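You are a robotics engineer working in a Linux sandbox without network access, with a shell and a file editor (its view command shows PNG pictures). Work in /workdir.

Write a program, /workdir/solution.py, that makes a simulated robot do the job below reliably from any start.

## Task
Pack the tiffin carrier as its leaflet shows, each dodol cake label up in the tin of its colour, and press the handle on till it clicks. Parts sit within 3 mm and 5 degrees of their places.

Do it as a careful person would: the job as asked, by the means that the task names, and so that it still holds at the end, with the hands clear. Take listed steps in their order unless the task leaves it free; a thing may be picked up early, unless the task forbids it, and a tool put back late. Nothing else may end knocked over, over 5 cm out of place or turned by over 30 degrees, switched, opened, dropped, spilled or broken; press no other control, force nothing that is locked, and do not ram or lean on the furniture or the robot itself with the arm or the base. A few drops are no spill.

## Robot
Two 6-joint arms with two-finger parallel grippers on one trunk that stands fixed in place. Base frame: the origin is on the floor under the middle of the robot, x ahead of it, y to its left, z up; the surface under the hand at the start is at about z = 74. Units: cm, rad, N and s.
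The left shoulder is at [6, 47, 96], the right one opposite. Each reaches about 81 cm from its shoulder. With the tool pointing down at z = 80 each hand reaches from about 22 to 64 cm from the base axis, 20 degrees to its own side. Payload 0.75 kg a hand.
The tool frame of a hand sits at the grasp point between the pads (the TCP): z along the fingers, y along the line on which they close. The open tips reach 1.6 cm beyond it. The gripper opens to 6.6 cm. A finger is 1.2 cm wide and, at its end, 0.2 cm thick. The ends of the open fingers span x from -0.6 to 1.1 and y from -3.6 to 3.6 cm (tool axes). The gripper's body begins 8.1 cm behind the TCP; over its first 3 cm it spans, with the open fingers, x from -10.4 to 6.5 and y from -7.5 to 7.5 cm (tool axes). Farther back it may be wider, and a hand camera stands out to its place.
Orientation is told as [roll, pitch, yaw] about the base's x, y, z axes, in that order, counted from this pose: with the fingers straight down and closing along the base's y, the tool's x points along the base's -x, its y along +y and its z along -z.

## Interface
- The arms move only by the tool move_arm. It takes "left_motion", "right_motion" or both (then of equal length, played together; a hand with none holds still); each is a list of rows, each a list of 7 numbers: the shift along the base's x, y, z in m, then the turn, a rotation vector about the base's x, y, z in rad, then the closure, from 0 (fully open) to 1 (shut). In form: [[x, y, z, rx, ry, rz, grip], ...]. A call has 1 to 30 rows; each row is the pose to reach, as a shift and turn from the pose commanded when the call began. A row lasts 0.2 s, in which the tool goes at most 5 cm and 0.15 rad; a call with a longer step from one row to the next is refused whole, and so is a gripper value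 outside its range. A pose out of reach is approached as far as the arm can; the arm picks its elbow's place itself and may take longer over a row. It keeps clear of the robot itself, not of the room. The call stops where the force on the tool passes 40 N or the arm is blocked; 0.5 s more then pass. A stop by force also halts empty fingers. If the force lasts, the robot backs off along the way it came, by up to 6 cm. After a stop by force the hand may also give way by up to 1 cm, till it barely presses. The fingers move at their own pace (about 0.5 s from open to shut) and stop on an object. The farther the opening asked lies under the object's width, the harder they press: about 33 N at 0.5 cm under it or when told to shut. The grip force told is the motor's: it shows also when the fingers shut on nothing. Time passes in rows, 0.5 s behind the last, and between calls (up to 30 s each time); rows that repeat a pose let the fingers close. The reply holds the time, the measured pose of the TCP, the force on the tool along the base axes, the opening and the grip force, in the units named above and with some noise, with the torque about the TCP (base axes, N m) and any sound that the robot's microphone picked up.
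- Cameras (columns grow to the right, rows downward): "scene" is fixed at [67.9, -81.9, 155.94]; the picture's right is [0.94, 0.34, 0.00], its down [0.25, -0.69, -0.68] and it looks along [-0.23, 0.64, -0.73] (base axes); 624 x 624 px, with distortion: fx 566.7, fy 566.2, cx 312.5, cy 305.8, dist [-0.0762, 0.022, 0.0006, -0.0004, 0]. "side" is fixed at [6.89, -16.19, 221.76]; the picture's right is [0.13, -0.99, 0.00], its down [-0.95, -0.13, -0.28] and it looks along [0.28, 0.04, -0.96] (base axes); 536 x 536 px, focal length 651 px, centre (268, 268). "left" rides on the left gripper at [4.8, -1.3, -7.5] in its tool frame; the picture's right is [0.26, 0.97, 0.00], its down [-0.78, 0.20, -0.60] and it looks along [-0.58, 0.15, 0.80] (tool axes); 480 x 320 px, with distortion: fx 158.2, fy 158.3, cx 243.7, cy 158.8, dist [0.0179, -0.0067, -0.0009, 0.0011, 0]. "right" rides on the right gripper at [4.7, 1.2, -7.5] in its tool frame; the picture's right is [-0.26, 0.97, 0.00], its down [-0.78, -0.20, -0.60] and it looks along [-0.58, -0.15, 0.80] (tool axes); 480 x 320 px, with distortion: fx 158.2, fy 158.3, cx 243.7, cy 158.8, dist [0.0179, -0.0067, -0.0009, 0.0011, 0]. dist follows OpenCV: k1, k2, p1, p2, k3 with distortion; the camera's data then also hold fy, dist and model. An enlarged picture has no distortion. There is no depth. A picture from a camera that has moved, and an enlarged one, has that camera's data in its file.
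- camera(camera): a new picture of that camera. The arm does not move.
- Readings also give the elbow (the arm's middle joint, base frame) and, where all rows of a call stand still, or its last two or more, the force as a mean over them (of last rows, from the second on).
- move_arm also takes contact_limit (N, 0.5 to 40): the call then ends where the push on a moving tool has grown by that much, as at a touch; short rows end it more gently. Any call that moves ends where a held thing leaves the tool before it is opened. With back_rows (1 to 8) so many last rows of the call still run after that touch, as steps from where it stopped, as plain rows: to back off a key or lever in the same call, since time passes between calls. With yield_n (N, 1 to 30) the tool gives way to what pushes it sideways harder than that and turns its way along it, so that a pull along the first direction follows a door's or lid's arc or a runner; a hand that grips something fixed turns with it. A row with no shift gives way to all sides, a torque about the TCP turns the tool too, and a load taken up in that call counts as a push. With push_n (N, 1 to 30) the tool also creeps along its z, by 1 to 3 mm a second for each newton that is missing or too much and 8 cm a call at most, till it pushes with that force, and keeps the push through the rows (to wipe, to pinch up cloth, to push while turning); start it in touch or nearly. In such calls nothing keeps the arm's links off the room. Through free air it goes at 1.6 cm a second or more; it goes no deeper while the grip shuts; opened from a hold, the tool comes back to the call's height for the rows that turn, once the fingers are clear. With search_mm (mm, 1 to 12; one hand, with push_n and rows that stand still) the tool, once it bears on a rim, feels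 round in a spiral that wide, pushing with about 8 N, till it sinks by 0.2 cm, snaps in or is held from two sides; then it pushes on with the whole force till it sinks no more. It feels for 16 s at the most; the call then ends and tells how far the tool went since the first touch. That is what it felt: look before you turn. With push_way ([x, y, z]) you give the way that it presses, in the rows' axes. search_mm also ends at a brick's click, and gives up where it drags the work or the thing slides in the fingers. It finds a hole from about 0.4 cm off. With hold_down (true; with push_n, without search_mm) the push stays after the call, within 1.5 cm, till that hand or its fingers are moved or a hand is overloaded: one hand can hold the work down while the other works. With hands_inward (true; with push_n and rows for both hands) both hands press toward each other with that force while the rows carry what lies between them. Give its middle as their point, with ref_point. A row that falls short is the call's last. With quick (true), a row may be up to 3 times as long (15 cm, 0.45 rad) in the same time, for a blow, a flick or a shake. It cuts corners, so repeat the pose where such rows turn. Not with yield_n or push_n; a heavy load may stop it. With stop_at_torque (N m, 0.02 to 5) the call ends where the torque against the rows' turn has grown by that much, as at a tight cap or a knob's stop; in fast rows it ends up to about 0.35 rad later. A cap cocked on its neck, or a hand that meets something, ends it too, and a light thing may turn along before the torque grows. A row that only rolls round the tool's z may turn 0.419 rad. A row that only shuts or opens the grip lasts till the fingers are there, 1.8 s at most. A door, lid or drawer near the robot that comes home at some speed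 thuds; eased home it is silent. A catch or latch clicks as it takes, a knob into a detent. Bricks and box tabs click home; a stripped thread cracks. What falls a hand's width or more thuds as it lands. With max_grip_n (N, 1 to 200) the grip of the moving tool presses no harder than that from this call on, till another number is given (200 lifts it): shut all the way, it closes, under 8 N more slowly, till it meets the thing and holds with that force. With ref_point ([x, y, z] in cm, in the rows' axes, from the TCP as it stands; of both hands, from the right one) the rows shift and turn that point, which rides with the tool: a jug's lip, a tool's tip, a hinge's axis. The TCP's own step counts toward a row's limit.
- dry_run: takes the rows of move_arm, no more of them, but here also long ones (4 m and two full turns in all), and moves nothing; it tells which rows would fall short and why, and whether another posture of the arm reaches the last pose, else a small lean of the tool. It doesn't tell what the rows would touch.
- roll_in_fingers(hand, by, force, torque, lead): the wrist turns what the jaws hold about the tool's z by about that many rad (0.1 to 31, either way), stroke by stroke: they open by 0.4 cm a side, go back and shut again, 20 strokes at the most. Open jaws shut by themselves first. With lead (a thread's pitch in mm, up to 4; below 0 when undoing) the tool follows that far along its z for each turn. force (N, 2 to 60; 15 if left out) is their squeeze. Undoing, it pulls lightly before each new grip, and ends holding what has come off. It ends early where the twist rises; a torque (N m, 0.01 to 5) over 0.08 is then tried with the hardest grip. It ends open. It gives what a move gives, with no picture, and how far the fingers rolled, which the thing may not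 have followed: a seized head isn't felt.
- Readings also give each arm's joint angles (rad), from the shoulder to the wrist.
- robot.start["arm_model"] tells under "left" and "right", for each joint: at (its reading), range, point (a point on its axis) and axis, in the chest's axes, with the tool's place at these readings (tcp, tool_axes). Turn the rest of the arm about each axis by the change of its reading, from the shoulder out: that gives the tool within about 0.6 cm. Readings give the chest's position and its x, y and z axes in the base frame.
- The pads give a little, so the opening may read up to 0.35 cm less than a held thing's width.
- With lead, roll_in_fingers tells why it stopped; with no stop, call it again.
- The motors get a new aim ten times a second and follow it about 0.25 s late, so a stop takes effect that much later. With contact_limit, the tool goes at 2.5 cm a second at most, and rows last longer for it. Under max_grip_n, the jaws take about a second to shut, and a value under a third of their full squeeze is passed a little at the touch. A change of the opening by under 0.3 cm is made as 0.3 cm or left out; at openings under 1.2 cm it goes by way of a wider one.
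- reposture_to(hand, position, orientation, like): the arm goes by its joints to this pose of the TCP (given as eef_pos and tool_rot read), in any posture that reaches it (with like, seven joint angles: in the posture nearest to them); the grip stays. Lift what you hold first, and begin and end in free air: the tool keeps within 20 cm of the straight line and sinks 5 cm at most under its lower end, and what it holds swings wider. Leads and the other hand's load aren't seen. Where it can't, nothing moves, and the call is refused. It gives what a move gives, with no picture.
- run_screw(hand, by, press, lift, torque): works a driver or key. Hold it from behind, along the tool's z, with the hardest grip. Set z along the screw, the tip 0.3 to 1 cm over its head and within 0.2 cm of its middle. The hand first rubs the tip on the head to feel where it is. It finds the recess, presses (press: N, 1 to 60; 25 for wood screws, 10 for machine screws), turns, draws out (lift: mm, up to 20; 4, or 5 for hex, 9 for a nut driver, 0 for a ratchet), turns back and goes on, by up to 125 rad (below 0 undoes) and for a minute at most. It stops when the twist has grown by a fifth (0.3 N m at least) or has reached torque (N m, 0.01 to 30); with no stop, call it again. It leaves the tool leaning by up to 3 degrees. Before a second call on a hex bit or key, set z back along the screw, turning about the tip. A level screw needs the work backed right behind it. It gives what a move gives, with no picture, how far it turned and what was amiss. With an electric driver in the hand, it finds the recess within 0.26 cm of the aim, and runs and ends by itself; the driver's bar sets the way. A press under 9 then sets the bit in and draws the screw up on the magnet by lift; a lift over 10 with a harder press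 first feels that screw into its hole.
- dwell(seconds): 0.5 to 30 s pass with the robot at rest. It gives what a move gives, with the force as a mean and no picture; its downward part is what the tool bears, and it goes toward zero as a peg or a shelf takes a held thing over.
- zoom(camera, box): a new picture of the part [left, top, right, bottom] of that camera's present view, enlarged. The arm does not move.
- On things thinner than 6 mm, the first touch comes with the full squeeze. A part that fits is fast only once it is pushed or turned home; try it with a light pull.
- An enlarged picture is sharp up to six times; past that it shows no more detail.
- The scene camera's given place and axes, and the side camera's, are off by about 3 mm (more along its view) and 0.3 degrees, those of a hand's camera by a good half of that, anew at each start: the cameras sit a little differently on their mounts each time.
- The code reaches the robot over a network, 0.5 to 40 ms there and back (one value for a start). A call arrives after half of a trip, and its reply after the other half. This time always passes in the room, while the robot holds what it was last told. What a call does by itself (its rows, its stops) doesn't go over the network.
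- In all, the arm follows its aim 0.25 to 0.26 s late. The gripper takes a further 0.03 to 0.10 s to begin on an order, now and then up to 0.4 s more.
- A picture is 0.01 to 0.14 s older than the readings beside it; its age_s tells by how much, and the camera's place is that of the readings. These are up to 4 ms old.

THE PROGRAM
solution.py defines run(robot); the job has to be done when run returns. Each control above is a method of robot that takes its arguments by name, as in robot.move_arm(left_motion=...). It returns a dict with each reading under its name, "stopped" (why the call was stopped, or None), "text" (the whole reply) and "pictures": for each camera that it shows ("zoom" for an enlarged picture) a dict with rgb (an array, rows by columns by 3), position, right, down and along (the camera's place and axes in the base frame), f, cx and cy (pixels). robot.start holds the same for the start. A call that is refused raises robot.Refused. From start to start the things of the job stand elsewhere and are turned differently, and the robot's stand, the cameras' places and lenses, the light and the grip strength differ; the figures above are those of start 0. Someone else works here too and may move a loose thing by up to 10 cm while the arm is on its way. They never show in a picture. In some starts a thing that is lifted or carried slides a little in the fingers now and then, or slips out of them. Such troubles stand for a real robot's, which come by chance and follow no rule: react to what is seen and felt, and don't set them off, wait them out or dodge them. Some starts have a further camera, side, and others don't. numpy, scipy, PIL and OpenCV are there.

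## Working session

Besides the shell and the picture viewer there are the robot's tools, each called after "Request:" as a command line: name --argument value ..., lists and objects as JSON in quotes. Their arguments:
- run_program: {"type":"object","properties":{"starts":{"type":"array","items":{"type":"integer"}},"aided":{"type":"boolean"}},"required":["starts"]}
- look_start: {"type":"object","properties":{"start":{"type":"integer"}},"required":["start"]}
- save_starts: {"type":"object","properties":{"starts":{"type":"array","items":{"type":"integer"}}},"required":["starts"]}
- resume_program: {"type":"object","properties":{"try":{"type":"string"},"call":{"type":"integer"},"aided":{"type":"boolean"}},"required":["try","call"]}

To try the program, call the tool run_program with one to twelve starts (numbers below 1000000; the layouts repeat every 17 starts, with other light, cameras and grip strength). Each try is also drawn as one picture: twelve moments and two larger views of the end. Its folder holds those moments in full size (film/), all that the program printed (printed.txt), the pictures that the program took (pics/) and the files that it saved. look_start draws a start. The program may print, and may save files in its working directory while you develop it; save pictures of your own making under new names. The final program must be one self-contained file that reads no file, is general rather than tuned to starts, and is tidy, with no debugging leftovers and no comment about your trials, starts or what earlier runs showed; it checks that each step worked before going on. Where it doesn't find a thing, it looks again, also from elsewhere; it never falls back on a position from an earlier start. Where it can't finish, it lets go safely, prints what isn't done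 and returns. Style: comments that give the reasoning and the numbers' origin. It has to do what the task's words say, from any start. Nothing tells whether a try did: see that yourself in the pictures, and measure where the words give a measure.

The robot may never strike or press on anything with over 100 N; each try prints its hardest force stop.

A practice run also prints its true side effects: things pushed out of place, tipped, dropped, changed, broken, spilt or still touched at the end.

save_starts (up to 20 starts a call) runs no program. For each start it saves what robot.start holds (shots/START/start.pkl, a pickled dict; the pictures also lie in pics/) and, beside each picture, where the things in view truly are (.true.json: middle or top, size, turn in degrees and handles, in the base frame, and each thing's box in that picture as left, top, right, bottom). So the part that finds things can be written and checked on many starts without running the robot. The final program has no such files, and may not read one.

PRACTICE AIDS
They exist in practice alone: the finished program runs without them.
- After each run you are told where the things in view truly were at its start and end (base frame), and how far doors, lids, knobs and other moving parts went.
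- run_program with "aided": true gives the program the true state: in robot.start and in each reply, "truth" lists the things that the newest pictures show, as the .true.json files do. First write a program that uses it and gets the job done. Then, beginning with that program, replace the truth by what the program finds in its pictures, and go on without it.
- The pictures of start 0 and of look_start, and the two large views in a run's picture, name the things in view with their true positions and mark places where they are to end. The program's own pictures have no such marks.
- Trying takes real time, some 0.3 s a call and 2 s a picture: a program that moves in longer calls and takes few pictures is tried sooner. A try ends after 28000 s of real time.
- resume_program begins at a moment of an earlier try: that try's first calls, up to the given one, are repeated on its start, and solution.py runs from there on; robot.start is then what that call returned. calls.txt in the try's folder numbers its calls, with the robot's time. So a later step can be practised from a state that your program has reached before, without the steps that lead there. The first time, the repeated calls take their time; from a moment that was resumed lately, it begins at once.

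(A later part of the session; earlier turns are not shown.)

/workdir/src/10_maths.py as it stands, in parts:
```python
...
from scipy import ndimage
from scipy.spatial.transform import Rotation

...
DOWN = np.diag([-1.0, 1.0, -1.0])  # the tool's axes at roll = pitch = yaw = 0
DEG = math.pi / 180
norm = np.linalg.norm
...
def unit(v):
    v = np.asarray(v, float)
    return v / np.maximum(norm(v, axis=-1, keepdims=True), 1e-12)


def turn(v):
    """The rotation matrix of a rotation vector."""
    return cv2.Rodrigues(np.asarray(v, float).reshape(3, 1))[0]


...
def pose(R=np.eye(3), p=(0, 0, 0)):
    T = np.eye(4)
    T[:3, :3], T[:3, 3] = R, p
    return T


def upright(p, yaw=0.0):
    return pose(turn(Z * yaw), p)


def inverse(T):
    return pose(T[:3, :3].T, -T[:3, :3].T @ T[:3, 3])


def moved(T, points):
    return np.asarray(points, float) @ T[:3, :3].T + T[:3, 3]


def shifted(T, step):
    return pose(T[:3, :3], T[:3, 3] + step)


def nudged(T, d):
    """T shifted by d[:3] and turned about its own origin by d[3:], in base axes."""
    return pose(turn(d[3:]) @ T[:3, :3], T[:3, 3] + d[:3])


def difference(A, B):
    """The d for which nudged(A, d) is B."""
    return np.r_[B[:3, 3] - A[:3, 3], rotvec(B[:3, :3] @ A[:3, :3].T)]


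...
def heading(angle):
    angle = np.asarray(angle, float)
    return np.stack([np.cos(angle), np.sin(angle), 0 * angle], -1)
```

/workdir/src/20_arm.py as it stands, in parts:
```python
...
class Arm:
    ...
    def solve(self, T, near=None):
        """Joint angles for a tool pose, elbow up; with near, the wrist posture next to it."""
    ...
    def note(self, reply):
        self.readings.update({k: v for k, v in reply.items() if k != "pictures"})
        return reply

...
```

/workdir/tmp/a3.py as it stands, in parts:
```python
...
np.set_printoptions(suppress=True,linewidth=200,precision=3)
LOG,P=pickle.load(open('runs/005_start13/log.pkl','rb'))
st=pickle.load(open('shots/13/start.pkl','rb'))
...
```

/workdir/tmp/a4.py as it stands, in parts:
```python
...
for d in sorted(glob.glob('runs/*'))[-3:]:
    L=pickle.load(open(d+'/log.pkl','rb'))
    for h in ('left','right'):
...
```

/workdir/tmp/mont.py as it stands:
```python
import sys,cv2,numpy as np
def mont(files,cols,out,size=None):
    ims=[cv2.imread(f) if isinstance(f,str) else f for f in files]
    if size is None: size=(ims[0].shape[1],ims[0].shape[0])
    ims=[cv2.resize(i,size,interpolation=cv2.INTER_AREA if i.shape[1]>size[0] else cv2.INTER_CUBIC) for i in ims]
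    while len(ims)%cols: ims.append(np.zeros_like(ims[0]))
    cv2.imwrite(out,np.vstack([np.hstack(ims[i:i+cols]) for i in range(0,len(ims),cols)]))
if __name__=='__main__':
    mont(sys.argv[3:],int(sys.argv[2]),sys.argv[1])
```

```bash
cd /workdir; cat > tmp/ld.py <<'E'
import pickle,glob,sys,cv2,numpy as np
sys.path.insert(0,'/workdir/tmp')
from mont import mont
np.set_printoptions(suppress=True,linewidth=200,precision=2)
def last(): return sorted(glob.glob('/workdir/runs/*'))[-1]
def load(d=None): return pickle.load(open((d or last())+'/log.pkl','rb'))
def tagged(L):
    out={}
    for i,(n,kw,r) in enumerate(L):
        if n=='tag' and i+1<len(L) and L[i+1][2].get('pictures'): out[kw['name']]=list(L[i+1][2]['pictures'].values())[0]
    return out
def show(ims,cols,size,out='/workdir/tmp/m1.png',names=None):
    res=[]
    for k,im in enumerate(ims):
        s=min(size[0]/im.shape[1],size[1]/im.shape[0]);a=cv2.resize(im[...,::-1],None,fx=s,fy=s,interpolation=cv2.INTER_CUBIC if s>1 else cv2.INTER_AREA)
        b=np.zeros((size[1],size[0],3),np.uint8);b[:a.shape[0],:a.shape[1]]=a[:size[1],:size[0]]
        if names: cv2.putText(b,str(names[k]),(4,14),0,.5,(0,0,0),3);cv2.putText(b,str(names[k]),(4,14),0,.5,(0,255,255),1)
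        res.append(b)
    mont(res,cols,out)
E
python3 -c "
import sys;sys.path.insert(0,'tmp')
from ld import *
P=tagged(load());print(list(P));n=[k for k in P if P[k]['rgb'].shape[0]==320];show([P[k]['rgb'] for k in n],4,(480,320),names=n)"
```

```text
['tip_face', 'tip_edge', 'base_a', 'base_a2', 'base_b', 'base_b2', 'tin_above', 'tin_held', 'tin_a', 'tin_b', 'tin_c', 'tin_d', 'lid_above', 'lid_held', 'lid_a', 'lid_b', 'handle_above', 'handle_scene', 'handle_side', 'handle2_scene', 'base_scene', 'handle2_side', 'base_side', 'base_above']
```

View /workdir/tmp/m1.png

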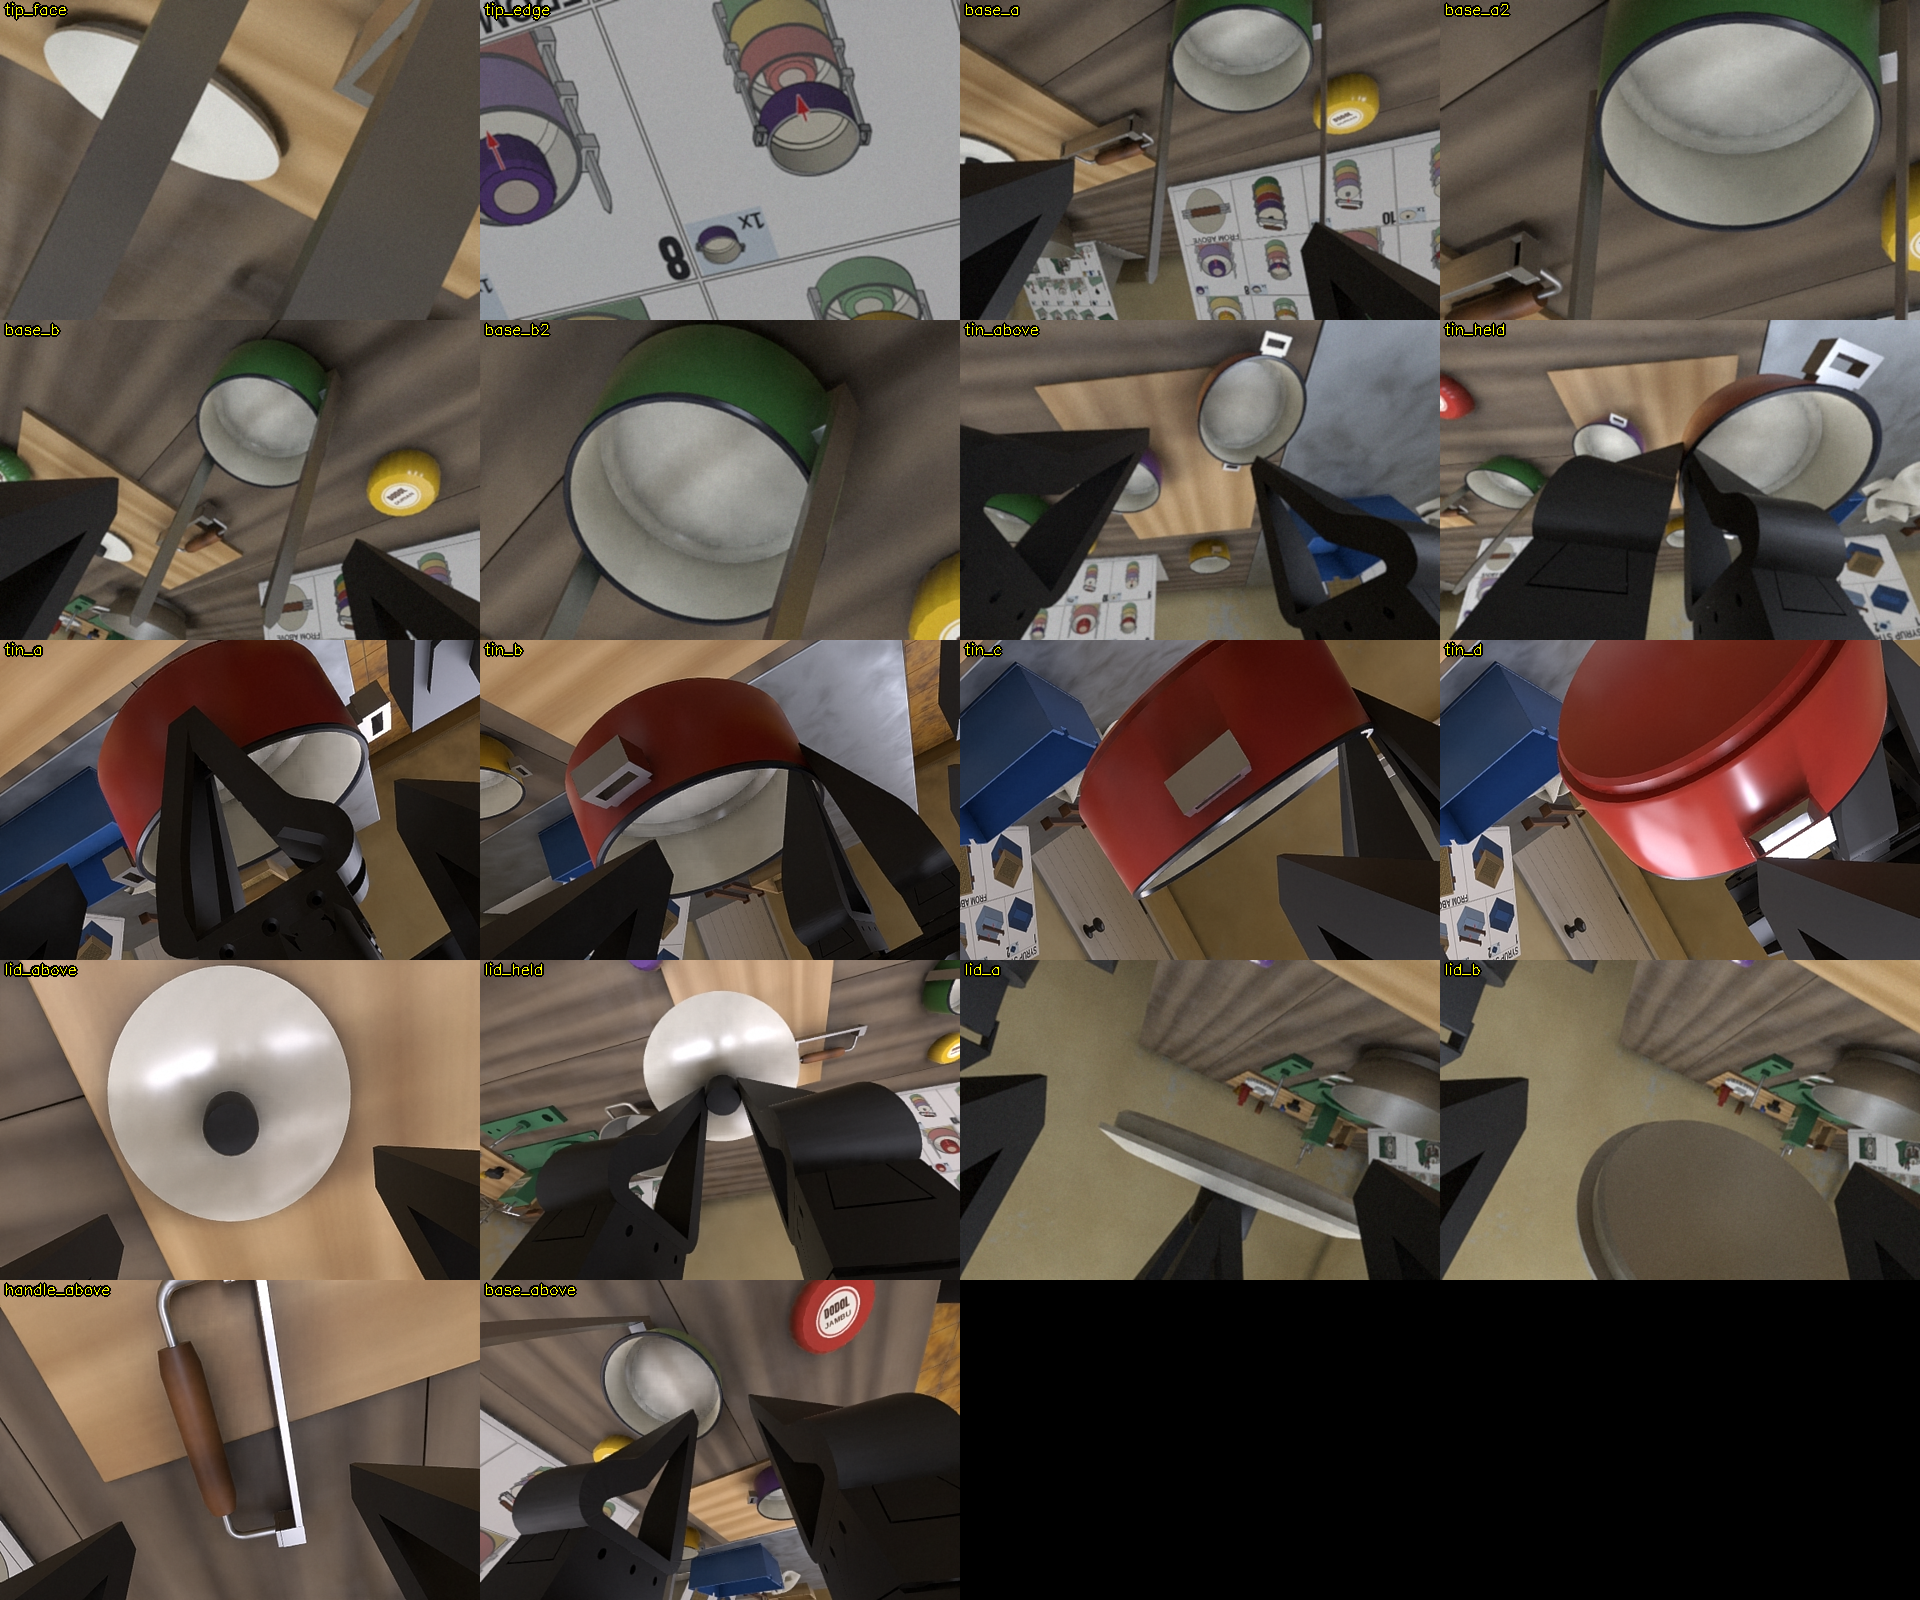

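```bash
cd /workdir
python3 - <<'E'
import sys;sys.path.insert(0,'tmp')
from ld import *
LOG,P=pickle.load(open('runs/005_start13/log.pkl','rb'))
def grid(im,s=2):
    im=(255*(im/255.)**.6).astype(np.uint8)
    im=cv2.resize(im,None,fx=s,fy=s,interpolation=cv2.INTER_CUBIC)
    for x in range(0,480,20):
        for y in range(0,320,20): cv2.circle(im,(x*s,y*s),1,(255,0,0),-1)
    for x in range(0,480,40): cv2.putText(im,str(x),(x*s,12),0,.4,(255,0,255),1)
    for y in range(0,320,40): cv2.putText(im,str(y),(0,y*s),0,.4,(255,0,255),1)
    return im
show([grid(P[k]['rgb']) for k in ('r_closed','r_handle','l_look_z','l_look_z90')],2,(960,640))
for k in ('l_look_z','l_look_z90'): print({a:b for a,b in P[k].items() if a not in('rgb','read')},P[k]['read']['right_eef_pos'])
E
```

```text
{'position': array([ 40.29,  24.46, 116.11]), 'right': array([-0.26,  0.35, -0.9 ]), 'down': array([0.77, 0.64, 0.03]), 'along': array([ 0.59, -0.68, -0.44]), 'f': 431.0, 'cx': 443.3, 'cy': 427.0, 'age_s': 0.087} [45.12, -15.0, 107.82]
{'position': array([ 40.31,  24.44, 116.07]), 'right': array([-0.26,  0.35, -0.9 ]), 'down': array([0.77, 0.64, 0.03]), 'along': array([ 0.58, -0.68, -0.44]), 'f': 431.0, 'cx': 443.3, 'cy': 427.0, 'age_s': 0.112} [45.21, -14.86, 107.24]
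```

View /workdir/tmp/m1.png

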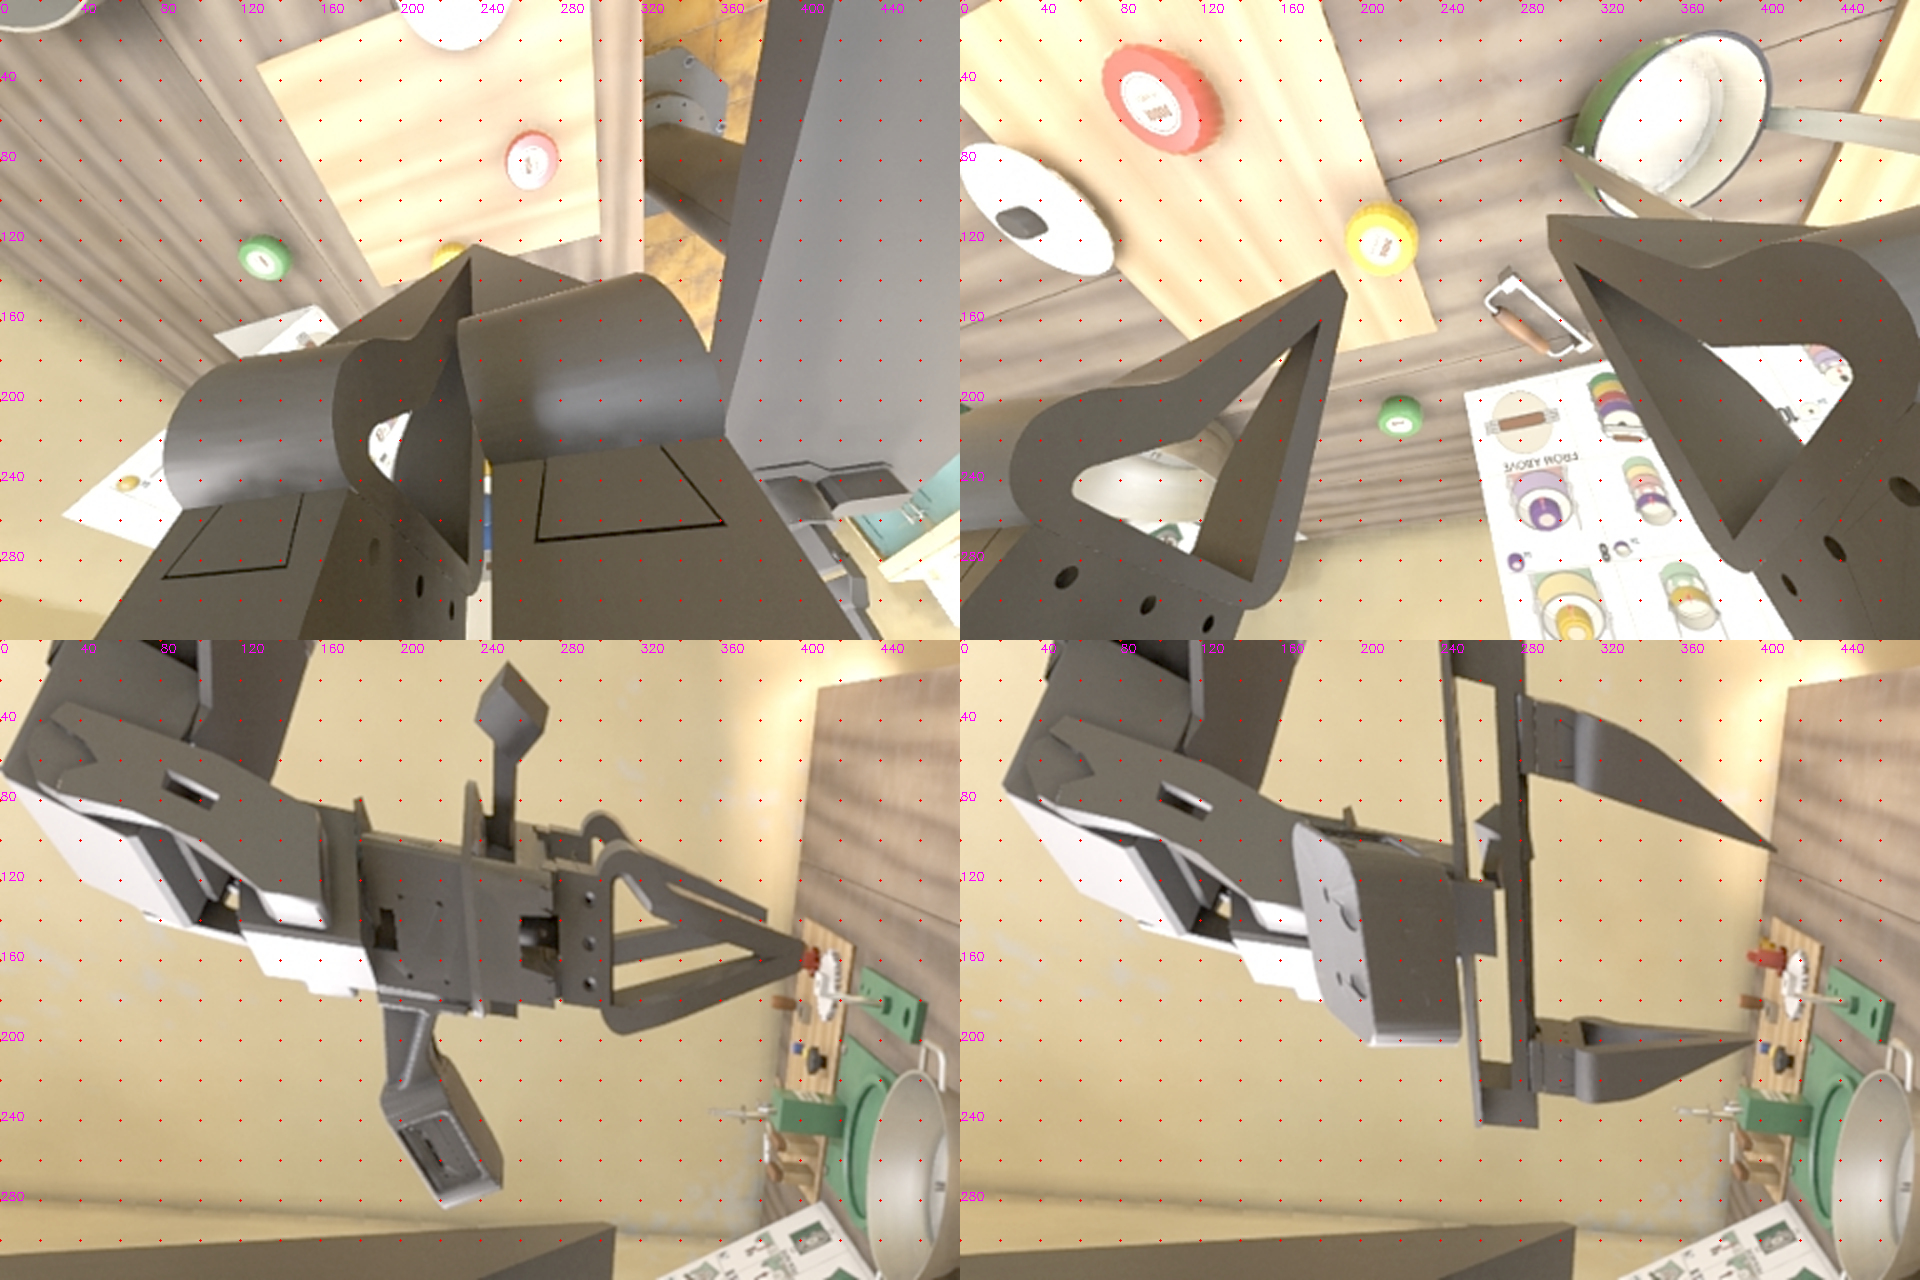

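```bash
cd /workdir; cat > tmp/a5.py <<'E'
import sys;sys.path.insert(0,'tmp')
from ld import *
exec(open('src/10_maths.py').read())
LOG,P=pickle.load(open('runs/005_start13/log.pkl','rb'))
def ray(c,uv,h):
    r=c['read'];T=pose(Rotation.from_euler('xyz',r[h+'_tool_rot']).as_matrix()@DOWN,r[h+'_eef_pos'])
    x,y=(uv[0]-c['cx'])/c['f'],(uv[1]-c['cy'])/c['f']
    if 'dist' in c:
        K=np.array([[c['f'],0,c['cx']],[0,c['fy'],c['cy']],[0,0,1]]);x,y=cv2.undistortPoints(np.array([[uv]],float),K,c['dist'])[0,0]
    d=c['right']*x+c['down']*y+c['along']
    return moved(inverse(T),c['position']),T[:3,:3].T@d
def tri(a,b,sgn):
    o,d=ray(P['r_closed'],a,'right');o2,d2=ray(P['r_handle'],b,'right');o2=o2-sgn*np.array([0,3.3,0])
    t=np.linalg.lstsq(np.c_[d,-d2],o2-o,rcond=None)[0];return (o+t[0]*d).round(2),(o2+t[1]*d2).round(2)
print('tip',tri((236,122),(187,135),-1),tri((236,122),(294,107),1))
print('hole apex',tri((235,143),(180,160),-1));print('hole base',tri((234,286),(146,291),-1));print('hole bulge',tri((184,222),(56,244),-1));print('bulge',tri((166,215),(25,235),-1));print('screw',tri((210,293),(94,302),-1),tri((226,305),(124,311),-1))
def bp(k,uv,ax,val):
    o,d=ray(P[k],uv,'right');return (o+d*(val-o[ax])/d[ax]).round(1)
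k='l_look_z'
for n,uv,y in [('tip',(404,153),3.3),('tip2',(404,163),3.3),('bulge+',(305,100),5.4),('bulge-',(310,197),5.4),('base+',(279,116),5.4),('base-',(280,183),5.4),('rail+',(277,110),7.5),('rail-',(277,184),7.5),('plate+',(235,71),0),('plate-',(240,189),3),('cam top',(254,11),1.2),('cam',(274,35),1.2),('cam',(237,40),1.2),('cam',(256,60),1.2),('mount',(222,284),2),('mount',(251,273),2),('mount',(191,230),2),('mount',(247,232),0),('neck',(217,190),1),('neck',(193,188),1),('motor',(181,97),2),('motor',(188,180),2),('fork',(160,90),2.5),('fork',(160,177),0),('pitch',(30,60),2.5)]: print(n,bp(k,uv,1,y))
k='l_look_z90'
for n,uv,x in [('tip',(408,105),0),('tip',(400,200),0),('out',(315,33),-2.5),('in',(315,76),-2.5),('out',(345,52),-1.5),('outb',(280,28),-2),('inb',(282,67),-2),('out',(315,231),-2.5),('out',(345,224),-1.5),('in',(315,188),-2.5),('rail',(289,244),-2),('rail',(259,243),-2),('mount',(170,92),-6),('mount',(207,203),-10),('mount',(251,202),-10),('mount',(247,110),-10)]: print(n,bp(k,uv,0,x))
E
python3 tmp/a5.py
```

```text
tip (array([ 0.8 , -0.32,  1.86]), array([ 0.75, -0.32,  1.84])) (array([ 1.24, -0.14,  0.77]), array([ 1.26, -0.14,  0.78]))
hole apex (array([ 0.46, -0.39, -0.11]), array([ 0.23, -0.37, -0.23]))
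hole base (array([-1.65, -0.79, -5.79]), array([-1.64, -0.79, -5.75]))
hole bulge (array([ 2.03, -0.76, -5.67]), array([ 2.  , -0.76, -5.72]))
bulge (array([ 2.59, -0.76, -5.86]), array([ 2.62, -0.76, -5.82]))
screw (array([ 0.15, -0.82, -6.38]), array([ 0.14, -0.82, -6.41])) (array([-1.04, -0.81, -6.37]), array([-1.04, -0.81, -6.4 ]))
tip [0.9 3.3 3.7]
tip2 [0.3 3.3 3.9]
bulge+ [ 2.6  5.4 -3.8]
bulge- [-2.8  5.4 -3.2]
base+ [ 1.4  5.4 -5.3]
base- [-2.3  5.4 -5.1]
rail+ [ 1.9  7.5 -5.7]
rail- [-2.   7.5 -5.5]
plate+ [ 2.7  0.  -7.5]
plate- [-3.7  3.  -7.5]
cam top [ 5.9  1.2 -6.4]
cam [ 5.1  1.2 -5.3]
cam [ 4.3  1.2 -7.4]
cam [ 3.6  1.2 -6.3]
mount [-11.2   2.   -8.9]
mount [-10.1   2.   -6.7]
mount [ -7.3   2.  -10.7]
mount [-7.5  0.  -6.9]
neck [-4.5  1.  -8.9]
neck [ -4.7   1.  -10.4]
motor [  0.7   2.  -10.7]
motor [ -4.    2.  -10.7]
fork [  0.8   2.5 -11.7]
fork [ -4.6   0.  -12.5]
pitch [  0.7   2.5 -17.7]
tip [0.  3.7 3.9]
tip [ 0.  -2.9  4.6]
out [-2.5  6.  -3.6]
in [-2.5  3.9 -3.4]
out [-1.5  5.6 -1.4]
outb [-2.   5.7 -5.5]
inb [-2.   3.8 -5.4]
out [-2.5 -5.8 -2.7]
out [-1.5 -5.2 -0.2]
in [-2.5 -2.7 -3. ]
rail [-2.  -7.2 -4.6]
rail [-2.  -7.4 -6.8]
mount [ -6.    1.4 -11.5]
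mount [-10.   -2.9  -9.9]
mount [-10.   -2.5  -7.7]
mount [-10.    1.9  -7.8]
```

```bash
cd /workdir; sed -i 's/^from scipy.spatial.transform import Rotation/from scipy.spatial import ConvexHull\nfrom scipy.spatial.transform import Rotation/' src/10_maths.py; cat > src/30_shapes.py <<'E'

# ----------------------------------------------------------------------------
# Shapes of the parts and of the gripper (measured in enlarged pictures)
# ----------------------------------------------------------------------------

def corners(xs, ys, zs):
    return np.array([[x, y, z] for x in xs for y in ys for z in zs], float)


def circle(radius, z, count=16):
    return radius * heading(np.arange(count) * 2 * math.pi / count) + Z * z


class Solid:
    """A convex body, kept as its face planes."""

    def __init__(self, vertices):
        self.vertices = np.asarray(vertices, float)
        planes = np.unique(ConvexHull(self.vertices).equations.round(5), axis=0)
        self.normals, self.offsets = planes[:, :3], planes[:, 3]

    def distance(self, points):
        """No more than the points' distance from the body; below zero inside it."""
        return (points @ self.normals.T + self.offsets).max(-1)

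    def hides(self, points, eye, grow):
        outside = points @ self.normals.T + self.offsets - grow
        rate = (eye - points) @ self.normals.T
        t = -outside / np.where(np.abs(rate) < 1e-9, 1e-9, rate)
        return np.where(rate < 0, t, 0).max(1).clip(0) < np.where(rate >= 0, t, 1).min(1).clip(None, 1)


class Wall:
    """A thin upright tube, such as the wall of a tin."""

    def __init__(self, radius, low, high):
        self.radius, self.low, self.high = radius, low, high

    def hides(self, points, eye, grow):
        d = eye - points
        a = (d[:, :2] ** 2).sum(1) + 1e-9
        b = (d[:, :2] * points[:, :2]).sum(1) / a
        hidden = np.zeros(len(points), bool)
        square = b * b - ((points[:, :2] ** 2).sum(1) - (self.radius + max(grow, 0)) ** 2) / a
        for sign in (-1, 1):
            t = -b + sign * np.sqrt(square.clip(0))
            z = points[:, 2] + t * d[:, 2]
            hidden |= (square > 0) & (t > 0) & (t < 1) & (z > self.low - grow) & (z < self.high + grow)
        return hidden


class Shape:
    """The edges by which a part is recognised, and the bodies that hide things.

    An edge sample is a point, its tangent, the way to its lighter side (zero
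    if either may be lighter), a direction from which alone it shows (zero if
    from any), and whether it tells the part's turn about its own axis.
    """

    def __init__(self):
        self.samples, self.barrels, self.solids = np.zeros((0, 13)), [], []

    def add(self, points, tangents, lighter=0, facing=0, keyed=False):
        blank = np.zeros_like(points)
        self.samples = np.vstack([self.samples, np.c_[points, blank + tangents, blank + lighter,
                                                      blank + facing, blank[:, 0] + keyed]])

    def line(self, a, b, gap=0.25, facing=0):
        a, b = np.array(a, float), np.array(b, float)
        count = max(1, round(norm(b - a) / gap))
        self.add(a + np.outer((np.arange(count) + 0.5) / count, b - a), unit(b - a), 0, facing, True)

    def loop(self, points, gap=0.25):
        for a, b in zip(points, np.roll(points, 1, 0)):
            self.line(a, b, gap)

    def ring(self, radius, z, count, lighter=0, facing=0):
        """lighter: +1 outside, -1 inside; facing: +1 its near half only, -1 its far half."""
        out = circle(1, 0, count)
        self.add(out * radius + Z * z, np.cross(Z, out), lighter * out, facing * out)

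    def box(self, xs, ys, zs, gap=0.25):
        c = corners(xs, ys, zs)
        for i in range(8):
            for bit in (1, 2, 4):
                if not i & bit:
                    self.line(c[i], c[i | bit], gap)
        self.solids.append(Solid(c))

    def barrel(self, a, b, radius, gap=0.4):
        """A cylinder from a to b, known by its two outlines."""
        self.barrels.append((np.array(a, float), np.array(b, float), radius, gap))

    def edges(self, eye):
        """The samples that show from eye (in the part's axes)."""
        rows = [self.samples]
        for a, b, radius, gap in self.barrels:
            axis = unit(b - a)
            sight = (eye - a) - axis * ((eye - a) @ axis)
            if norm(sight) > 1.2 * radius:
                count = max(1, round(norm(b - a) / gap))
                along = a + np.outer((np.arange(count) + 0.5) / count, b - a)
                lean = radius / norm(sight)
                for side in (-1, 1):
                    out = lean * unit(sight) + side * math.sqrt(1 - lean ** 2) * np.cross(axis, unit(sight))
                    rows.append(np.c_[along + radius * out, 0 * along + axis, np.zeros((count, 7))])
        s = np.vstack(rows)
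        s = s[((eye - s[:, :3]) * s[:, 9:12]).sum(1) >= 0]
        return s[~self.hides(s[:, :3], eye, -0.02)]

    def hides(self, points, eye, grow):
        hidden = np.zeros(len(points), bool)
        for solid in self.solids:
            hidden |= solid.hides(points, eye, grow)
        return hidden

E
cat > src/40_vision.py <<'E'

# ----------------------------------------------------------------------------
# Seeing: fitting a shape's edges to the edges in pictures
# ----------------------------------------------------------------------------

class View:
    """An undistorted picture, its camera's pose, and what stands in its way."""

    def __init__(self, picture, screens=()):
        axes = np.c_[picture["right"], picture["down"], picture["along"]]
        self.T = pose(Rotation.from_matrix(axes).as_matrix(), picture["position"])
        self.f, self.centre = picture["f"], np.array([picture["cx"], picture["cy"]])
        self.rgb = np.asarray(picture["rgb"], np.float32)
        self.size = np.array(self.rgb.shape[1::-1])
        self.screens = list(screens)  # (shape, pose) pairs
        # The root evens out contrast between dark and light surroundings.
        self.image = cv2.GaussianBlur(np.sqrt(self.rgb / 255 + 0.01), (0, 0), 0.7)
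        self.slopes = {}

    def project(self, points):
        c = (points - self.T[:3, 3]) @ self.T[:3, :3]
        return self.centre + self.f * c[..., :2] / np.maximum(c[..., 2:], 0.1)

    def on_plane(self, pixels, z):
        rays = np.c_[(np.reshape(pixels, (-1, 2)) - self.centre) / self.f, np.ones(np.size(pixels) // 2)]
        rays = rays @ self.T[:3, :3].T
        return self.T[:3, 3] + rays * ((z - self.T[2, 3]) / rays[:, 2:])

    def shows(self, points, border=2):
        uv = self.project(points)
        seen = np.all((uv > border) & (uv < self.size - 1 - border), -1)
        for shape, T in self.screens:
            back = inverse(T)
            seen &= ~shape.hides(moved(back, points), moved(back, self.T[:3, 3]), 0.1)
        return seen

    def read(self, image, uv):
        flat = np.asarray(uv, np.float32).reshape(-1, uv.shape[-2], 2)
        values = cv2.remap(image, flat, None, cv2.INTER_LINEAR, borderMode=cv2.BORDER_REPLICATE)
        return values.reshape(uv.shape[:-1] + image.shape[2:])

    def slope(self, blur):
        """The colours' slopes along both picture axes at this blur, and a faint edge's slope."""
        blur = round(2 * max(blur, 0.8)) / 2
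        if blur not in self.slopes:
            smooth = cv2.GaussianBlur(self.image, (0, 0), blur)
            dx, dy = (cv2.Sobel(smooth, cv2.CV_32F, *k, scale=1 / 8) for k in ((1, 0), (0, 1)))
            self.slopes[blur] = dx, dy, max(2.5 * np.median(np.hypot(dx, dy).sum(2)[::4, ::4]), 0.012 / blur)
        return self.slopes[blur]

    def strength(self, uv, normals, signs, blur):
        """0..1: how much of an edge lies at uv across the normals, lighter where signs say."""
        dx, dy, faint = self.slope(blur)
        gx, gy = self.read(dx, uv), self.read(dy, uv)
        across = gx * normals[..., :1] + gy * normals[..., 1:]
        along = gy * normals[..., :1] - gx * normals[..., 1:]
        size = np.where(signs == 0, np.abs(across).sum(-1), signs * across.sum(-1))
        size = (size - np.abs(along).sum(-1)).clip(0)
        return size / (size + faint)

    def outline(self, shape, T, keyed=None):
        """The shape's visible edge samples at pose T: points, pixels, normals, signs, keys."""
        s = shape.edges(moved(inverse(T), self.T[:3, 3]))
        if keyed is not None:
            s = s[(s[:, 12] > 0) == keyed]
        s = s[self.shows(moved(T, s[:, :3]))]
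        points = moved(T, s[:, :3])
        uv = self.project(points)
        tangents = unit(self.project(points + 0.01 * s[:, 3:6] @ T[:3, :3].T) - uv)
        normals = tangents[:, ::-1] * [1, -1]
        lighter = self.project(points + 0.01 * s[:, 6:9] @ T[:3, :3].T) - uv
        return points, uv, normals, np.sign((lighter * normals).sum(1).round(9)), s[:, 12] > 0

    def scale(self, point):
        """Pixels to a centimetre near point."""
        return self.f / max((point - self.T[:3, 3]) @ self.T[:3, 2], 1.0)


def match(views, shape, T, keyed=None, blur=1.0):
    """0..1: the mean edge strength under the shape's outline."""
    total, count = 0.0, 0
    for view in views:
        _, uv, normals, signs, _ = view.outline(shape, T, keyed)
        if len(uv):
            total += view.strength(uv, normals, signs, blur).sum()
            count += len(uv)
    return total / (count + 10)


def slide(view, shape, T, reach, keyed=None, keep=1):
    """The best (score, pose) pairs with T shifted across the line of sight by up to reach cm."""
    _, uv, normals, signs, _ = view.outline(shape, T, keyed)
    if len(uv) < 12:
        return [(0.0, T)]
    pick = np.linspace(0, len(uv) - 1, min(len(uv), 160)).astype(int)
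    scale = view.scale(T[:3, 3])
    step = max(1.5, reach * scale / 22)
    ticks = np.arange(-round(reach * scale / step), round(reach * scale / step) + 1) * step
    shifts = np.stack(np.meshgrid(ticks, ticks), -1).reshape(-1, 1, 2)
    score = view.strength(uv[pick] + shifts, normals[pick], signs[pick], 0.6 * step).mean(1)
    grid = score.reshape(len(ticks), -1)
    peaks = np.flatnonzero(grid == ndimage.maximum_filter(grid, 5))
    return [(score[k], shifted(T, view.T[:3, :2] @ shifts[k, 0] / scale))
            for k in peaks[np.argsort(-score[peaks])[:keep]]]


def spin(views, shape, T, span, keep=1):
    """The best poses with T turned about its own axis by up to span either way."""
    angles = np.arange(-span, span + 1e-6, 1.5 * DEG)
    turns = [T @ pose(turn(Z * a)) for a in angles]
    blur = max(0.05 * view.scale(T[:3, 3]) for view in views)
    score = np.array([match(views, shape, k, True, blur) for k in turns])
    peaks = np.flatnonzero(score == ndimage.maximum_filter1d(score, 7, mode="nearest"))
    return [turns[k] for k in peaks[np.argsort(-score[peaks])[:keep]]]


def edge_offsets(view, shape, T, reach, keyed=None):
    """For each edge sample: its point, normal, the offset (px) to the picture's edge, a weight."""
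    points, uv, normals, signs, _ = view.outline(shape, T, keyed)
    if len(uv) == 0:
        return points, normals, np.zeros(0), np.zeros(0)
    reach = max(reach * view.scale(T[:3, 3]), 2.0)
    ticks = np.linspace(-reach, reach, 25)
    profile = view.strength(uv[:, None] + ticks[:, None] * normals[:, None], normals[:, None],
                            signs[:, None], reach / 8)
    left, mid, right = profile[:, :-2], profile[:, 1:-1], profile[:, 2:]
    merit = mid * ((mid > left) & (mid >= right)) * np.exp(-1.5 * (ticks[1:-1] / reach) ** 2)
    best = (np.arange(len(uv)), merit.argmax(1))
    fine = 0.5 * (left[best] - right[best]) / np.minimum(left[best] - 2 * mid[best] + right[best], -1e-6)
    return (points, normals, ticks[1:-1][best[1]] + fine.clip(-0.5, 0.5) * (ticks[1] - ticks[0]),
            mid[best] ** 2 * (merit[best] > 0))


def refine(views, shape, T, doubt, reach=0.4, keyed=None, prior=None):
    """Least squares on the edge offsets, searched ever nearer (reach: cm at first).

    doubt gives the six standard deviations (base axes) of the pose believed
    beforehand, which holds whatever the pictures leave open.
    """
    prior = T if prior is None else prior
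    stiffness = np.diag(1 / np.asarray(doubt, float) ** 2)
    for span in np.r_[np.geomspace(reach, 0.08, 6), 0.08]:
        rows, offsets, weights, widths = [], [], [], []
        for view in views:
            points, normals, offset, weight = edge_offsets(view, shape, T, span, keyed)
            arm = points - T[:3, 3]
            moves = [np.broadcast_to(e, arm.shape) for e in (X, Y, Z)] + [np.cross(e, arm) for e in (X, Y, Z)]
            uv = view.project(points)
            rows.append(np.stack([((view.project(points + 1e-3 * m) - uv) * normals).sum(1) * 1e3
                                  for m in moves], 1))
            offsets.append(offset)
            weights.append(weight)
            widths.append(np.full(len(uv), max(0.35 * span * view.scale(T[:3, 3]), 0.7)))
        J, offset, weight, width = (np.concatenate(k) for k in (rows, offsets, weights, widths))
        d, pull = np.zeros(6), difference(T, prior)
        for _ in range(4):
            # Edge errors are far from independent, hence twice the width as their deviation.
            w = weight / (1 + ((offset - J @ d) / width) ** 2) ** 2 / (2 * width) ** 2
            d = np.linalg.solve(J.T @ (w[:, None] * J) + stiffness, J.T @ (w * offset) + stiffness @ pull)
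        T = nudged(T, d)
    return T

E
cat > tmp/shapes_cal.py <<'E'
DIM=dict(rin=4.68,hin=.15,rout=4.95,hout=.2,rw=4.88,hw=4.1,lx1=6.25,lx0=5.15,ly=1.0,lz=.8,lh=1.2,sx0=5.45,sx1=5.95,sy=.7,
  tx=5.7,tt=.15,tw=.6,ttop=15.4,tsh=14.6,ttw=.25,tlow=3.8)
def rim(s,d):
    s.ring(d['rin'],0,90,-1,1);s.ring(d['rin'],-d['hin'],90,-1,-1);s.ring(d['rout'],0,48,1,-1);s.ring(d['rout'],-d['hout'],48,0,1)
    s.ring(d['rw'],-d['hw'],36,0,1);s.barrel([0,0,-d['hw']],[0,0,-.3],d['rw'])
    s.solids.append(Wall(4.8,-4.3,-.03))
def tin_shape(d=DIM):
    s=Shape();rim(s,d)
    for k in (-1,1):
        s.box([k*d['lx0'],k*d['lx1']],[-d['ly'],d['ly']],[-d['lz']-d['lh'],-d['lz']],.2)
        s.loop(corners([k*d['sx0'],k*d['sx1']],[-d['sy'],d['sy']],[-d['lz']])[[0,1,3,2]],.2)
    return s
def base_shape(d=DIM):
    s=Shape();rim(s,d)
    for k in (-1,1):
        xs=[k*(d['tx']-d['tt']),k*(d['tx']+d['tt'])]
        s.box(xs,[-d['tw'],d['tw']],[-d['tlow'],d['tsh']],.6)
        for y in (-1,1): s.line([k*d['tx'],y*d['tw'],d['tsh']],[k*d['tx'],y*d['ttw'],d['ttop']],.2)
        s.line([k*d['tx'],-d['ttw'],d['ttop']],[k*d['tx'],d['ttw'],d['ttop']],.2)
    return s
def hand_shape(opening):
    s=Shape();g=opening/2
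    for k in (-1,1):
        s.solids.append(Solid(np.vstack([corners([-.6,.8],[k*g,k*(g+.3)],[1.7]),corners([-2.05,2.05],[k*(g+.4),k*(g+2.2)],[-3.6]),corners([-2.65,2.65],[k*(g+.6),k*(g+2.7)],[-5.4,-6.2]),corners([-2.2,1.7],[k*(g+.7),k*(g+2.6)],[-8.1])])))
    return s
def draw(view,shape,T,im=None,s=2,col=(0,255,0)):
    if im is None: im=cv2.resize((255*(view.rgb/255)**.7).astype(np.uint8),None,fx=s,fy=s,interpolation=cv2.INTER_CUBIC)
    _,uv,n,_,_=view.outline(shape,T)
    for p in uv: cv2.circle(im,tuple(np.round(((p+.5)*s-.5)*8).astype(int)),7,col,-1,cv2.LINE_AA,3)
    return im
E
cat > tmp/lib.py <<'E'
import sys;sys.path.insert(0,'/workdir/tmp')
from ld import *
for f in sorted(glob.glob('/workdir/src/*.py')): exec(compile(open(f).read(),f,'exec'))
E
cat > tmp/a6.py <<'E'
exec(open('tmp/lib.py').read());exec(open('tmp/shapes_cal.py').read())
import json,time
def pic(d,n):
    c=json.load(open(f'runs/{d}/pics/{n}.json'));c={k:np.array(v) if isinstance(v,list) else v for k,v in c.items()};c['rgb']=cv2.imread(f'runs/{d}/pics/{n}.png')[...,::-1];return c
LOG,P=pickle.load(open('runs/005_start13/log.pkl','rb'));Q=tagged(load('runs/007_start15'))
Tp=upright([39.1,19.4,79.3],-153*DEG);Tb=upright([48.9,3.6,78.5],-96*DEG);Tb2=upright([45.3,-5.1,78.5],-103*DEG)
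cases=[(pic('002_start13','006_zoom'),tin_shape,Tp),(pic('002_start13','011_zoom'),tin_shape,Tp),(P['l_tin_z'],tin_shape,Tp),
 (pic('002_start13','004_zoom'),base_shape,Tb),(Q['base_a'],base_shape,Tb2),(Q['base_b'],base_shape,Tb2),(Q['base_scene'],base_shape,Tb2),(Q['base_a2'],base_shape,Tb2),(Q['base_b2'],base_shape,Tb2),
 (Q['tin_a'],tin_shape,upright([33,14.8,100.5],0)),(Q['tin_b'],tin_shape,upright([37.8,10,100.5],-90*DEG)),(Q['tin_c'],tin_shape,upright([37.8,10,100.5],-90*DEG))]
ims=[];fits=[]
for c,f,T0 in cases:
    t=time.time();v=View(c);S=f();T=slide(v,S,T0,3,False)[0][1];D=[1,1,1,.1,.1,.1]
    T=refine([v],S,T,D,.6,False);T=spin([v],S,T,.2)[0];T=refine([v],S,T,D,.25)
    d=difference(T0,T);print(d[:3],d[3:]/DEG,round(match([v],S,T,False),2),round(match([v],S,T,True),2),round(time.time()-t,2));ims.append(draw(v,S,T));fits.append((v,f.__name__,T))
pickle.dump([(c,f.__name__,k[2]) for (c,f,_),k in zip(cases,fits)],open('tmp/cal.pkl','wb'))
show([ims[i] for i in (0,2,3,4,5,7,9,10,11)],3,(660,520))
E
python3 tmp/a6.py
```

```text
[-0.72 -1.    1.69] [ 0.01 -0.1   0.86] 0.77 0.37 0.19
[-0.76 -0.44  2.3 ] [ 0.69 -0.14 -0.15] 0.82 0.5 0.15
[ 0.27  0.21 -0.18] [ 1.83 -2.09  2.64] 0.77 0.56 0.08
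[-0.81 -0.73  1.65] [-0.01  0.07  0.08] 0.79 0.66 0.12
[-0.26  2.28 -1.06] [-0.82  3.76  9.93] 0.6 0.35 0.1
[-0.24 -0.2   1.51] [-4.57  2.56 -0.65] 0.65 0.25 0.08
[ 0.06 -0.29 -0.15] [ 0.08 -0.49  0.69] 0.44 0.26 0.14
[ 0.1   1.99 -1.48] [-1.52  3.42  7.2 ] 0.53 0.39 0.1
[-0.19 -0.16  1.51] [-4.82  3.44  2.23] 0.73 0.42 0.09
[-0.36 -0.69 -0.88] [ 0.31 -3.09 -5.11] 0.42 0.48 0.09
[ 0.93  0.27 -0.54] [ 0.03 -3.54  2.09] 0.36 0.53 0.08
[ 1.8  -0.74 -0.08] [-1.02 -1.88 -6.66] 0.39 0.17 0.09
```

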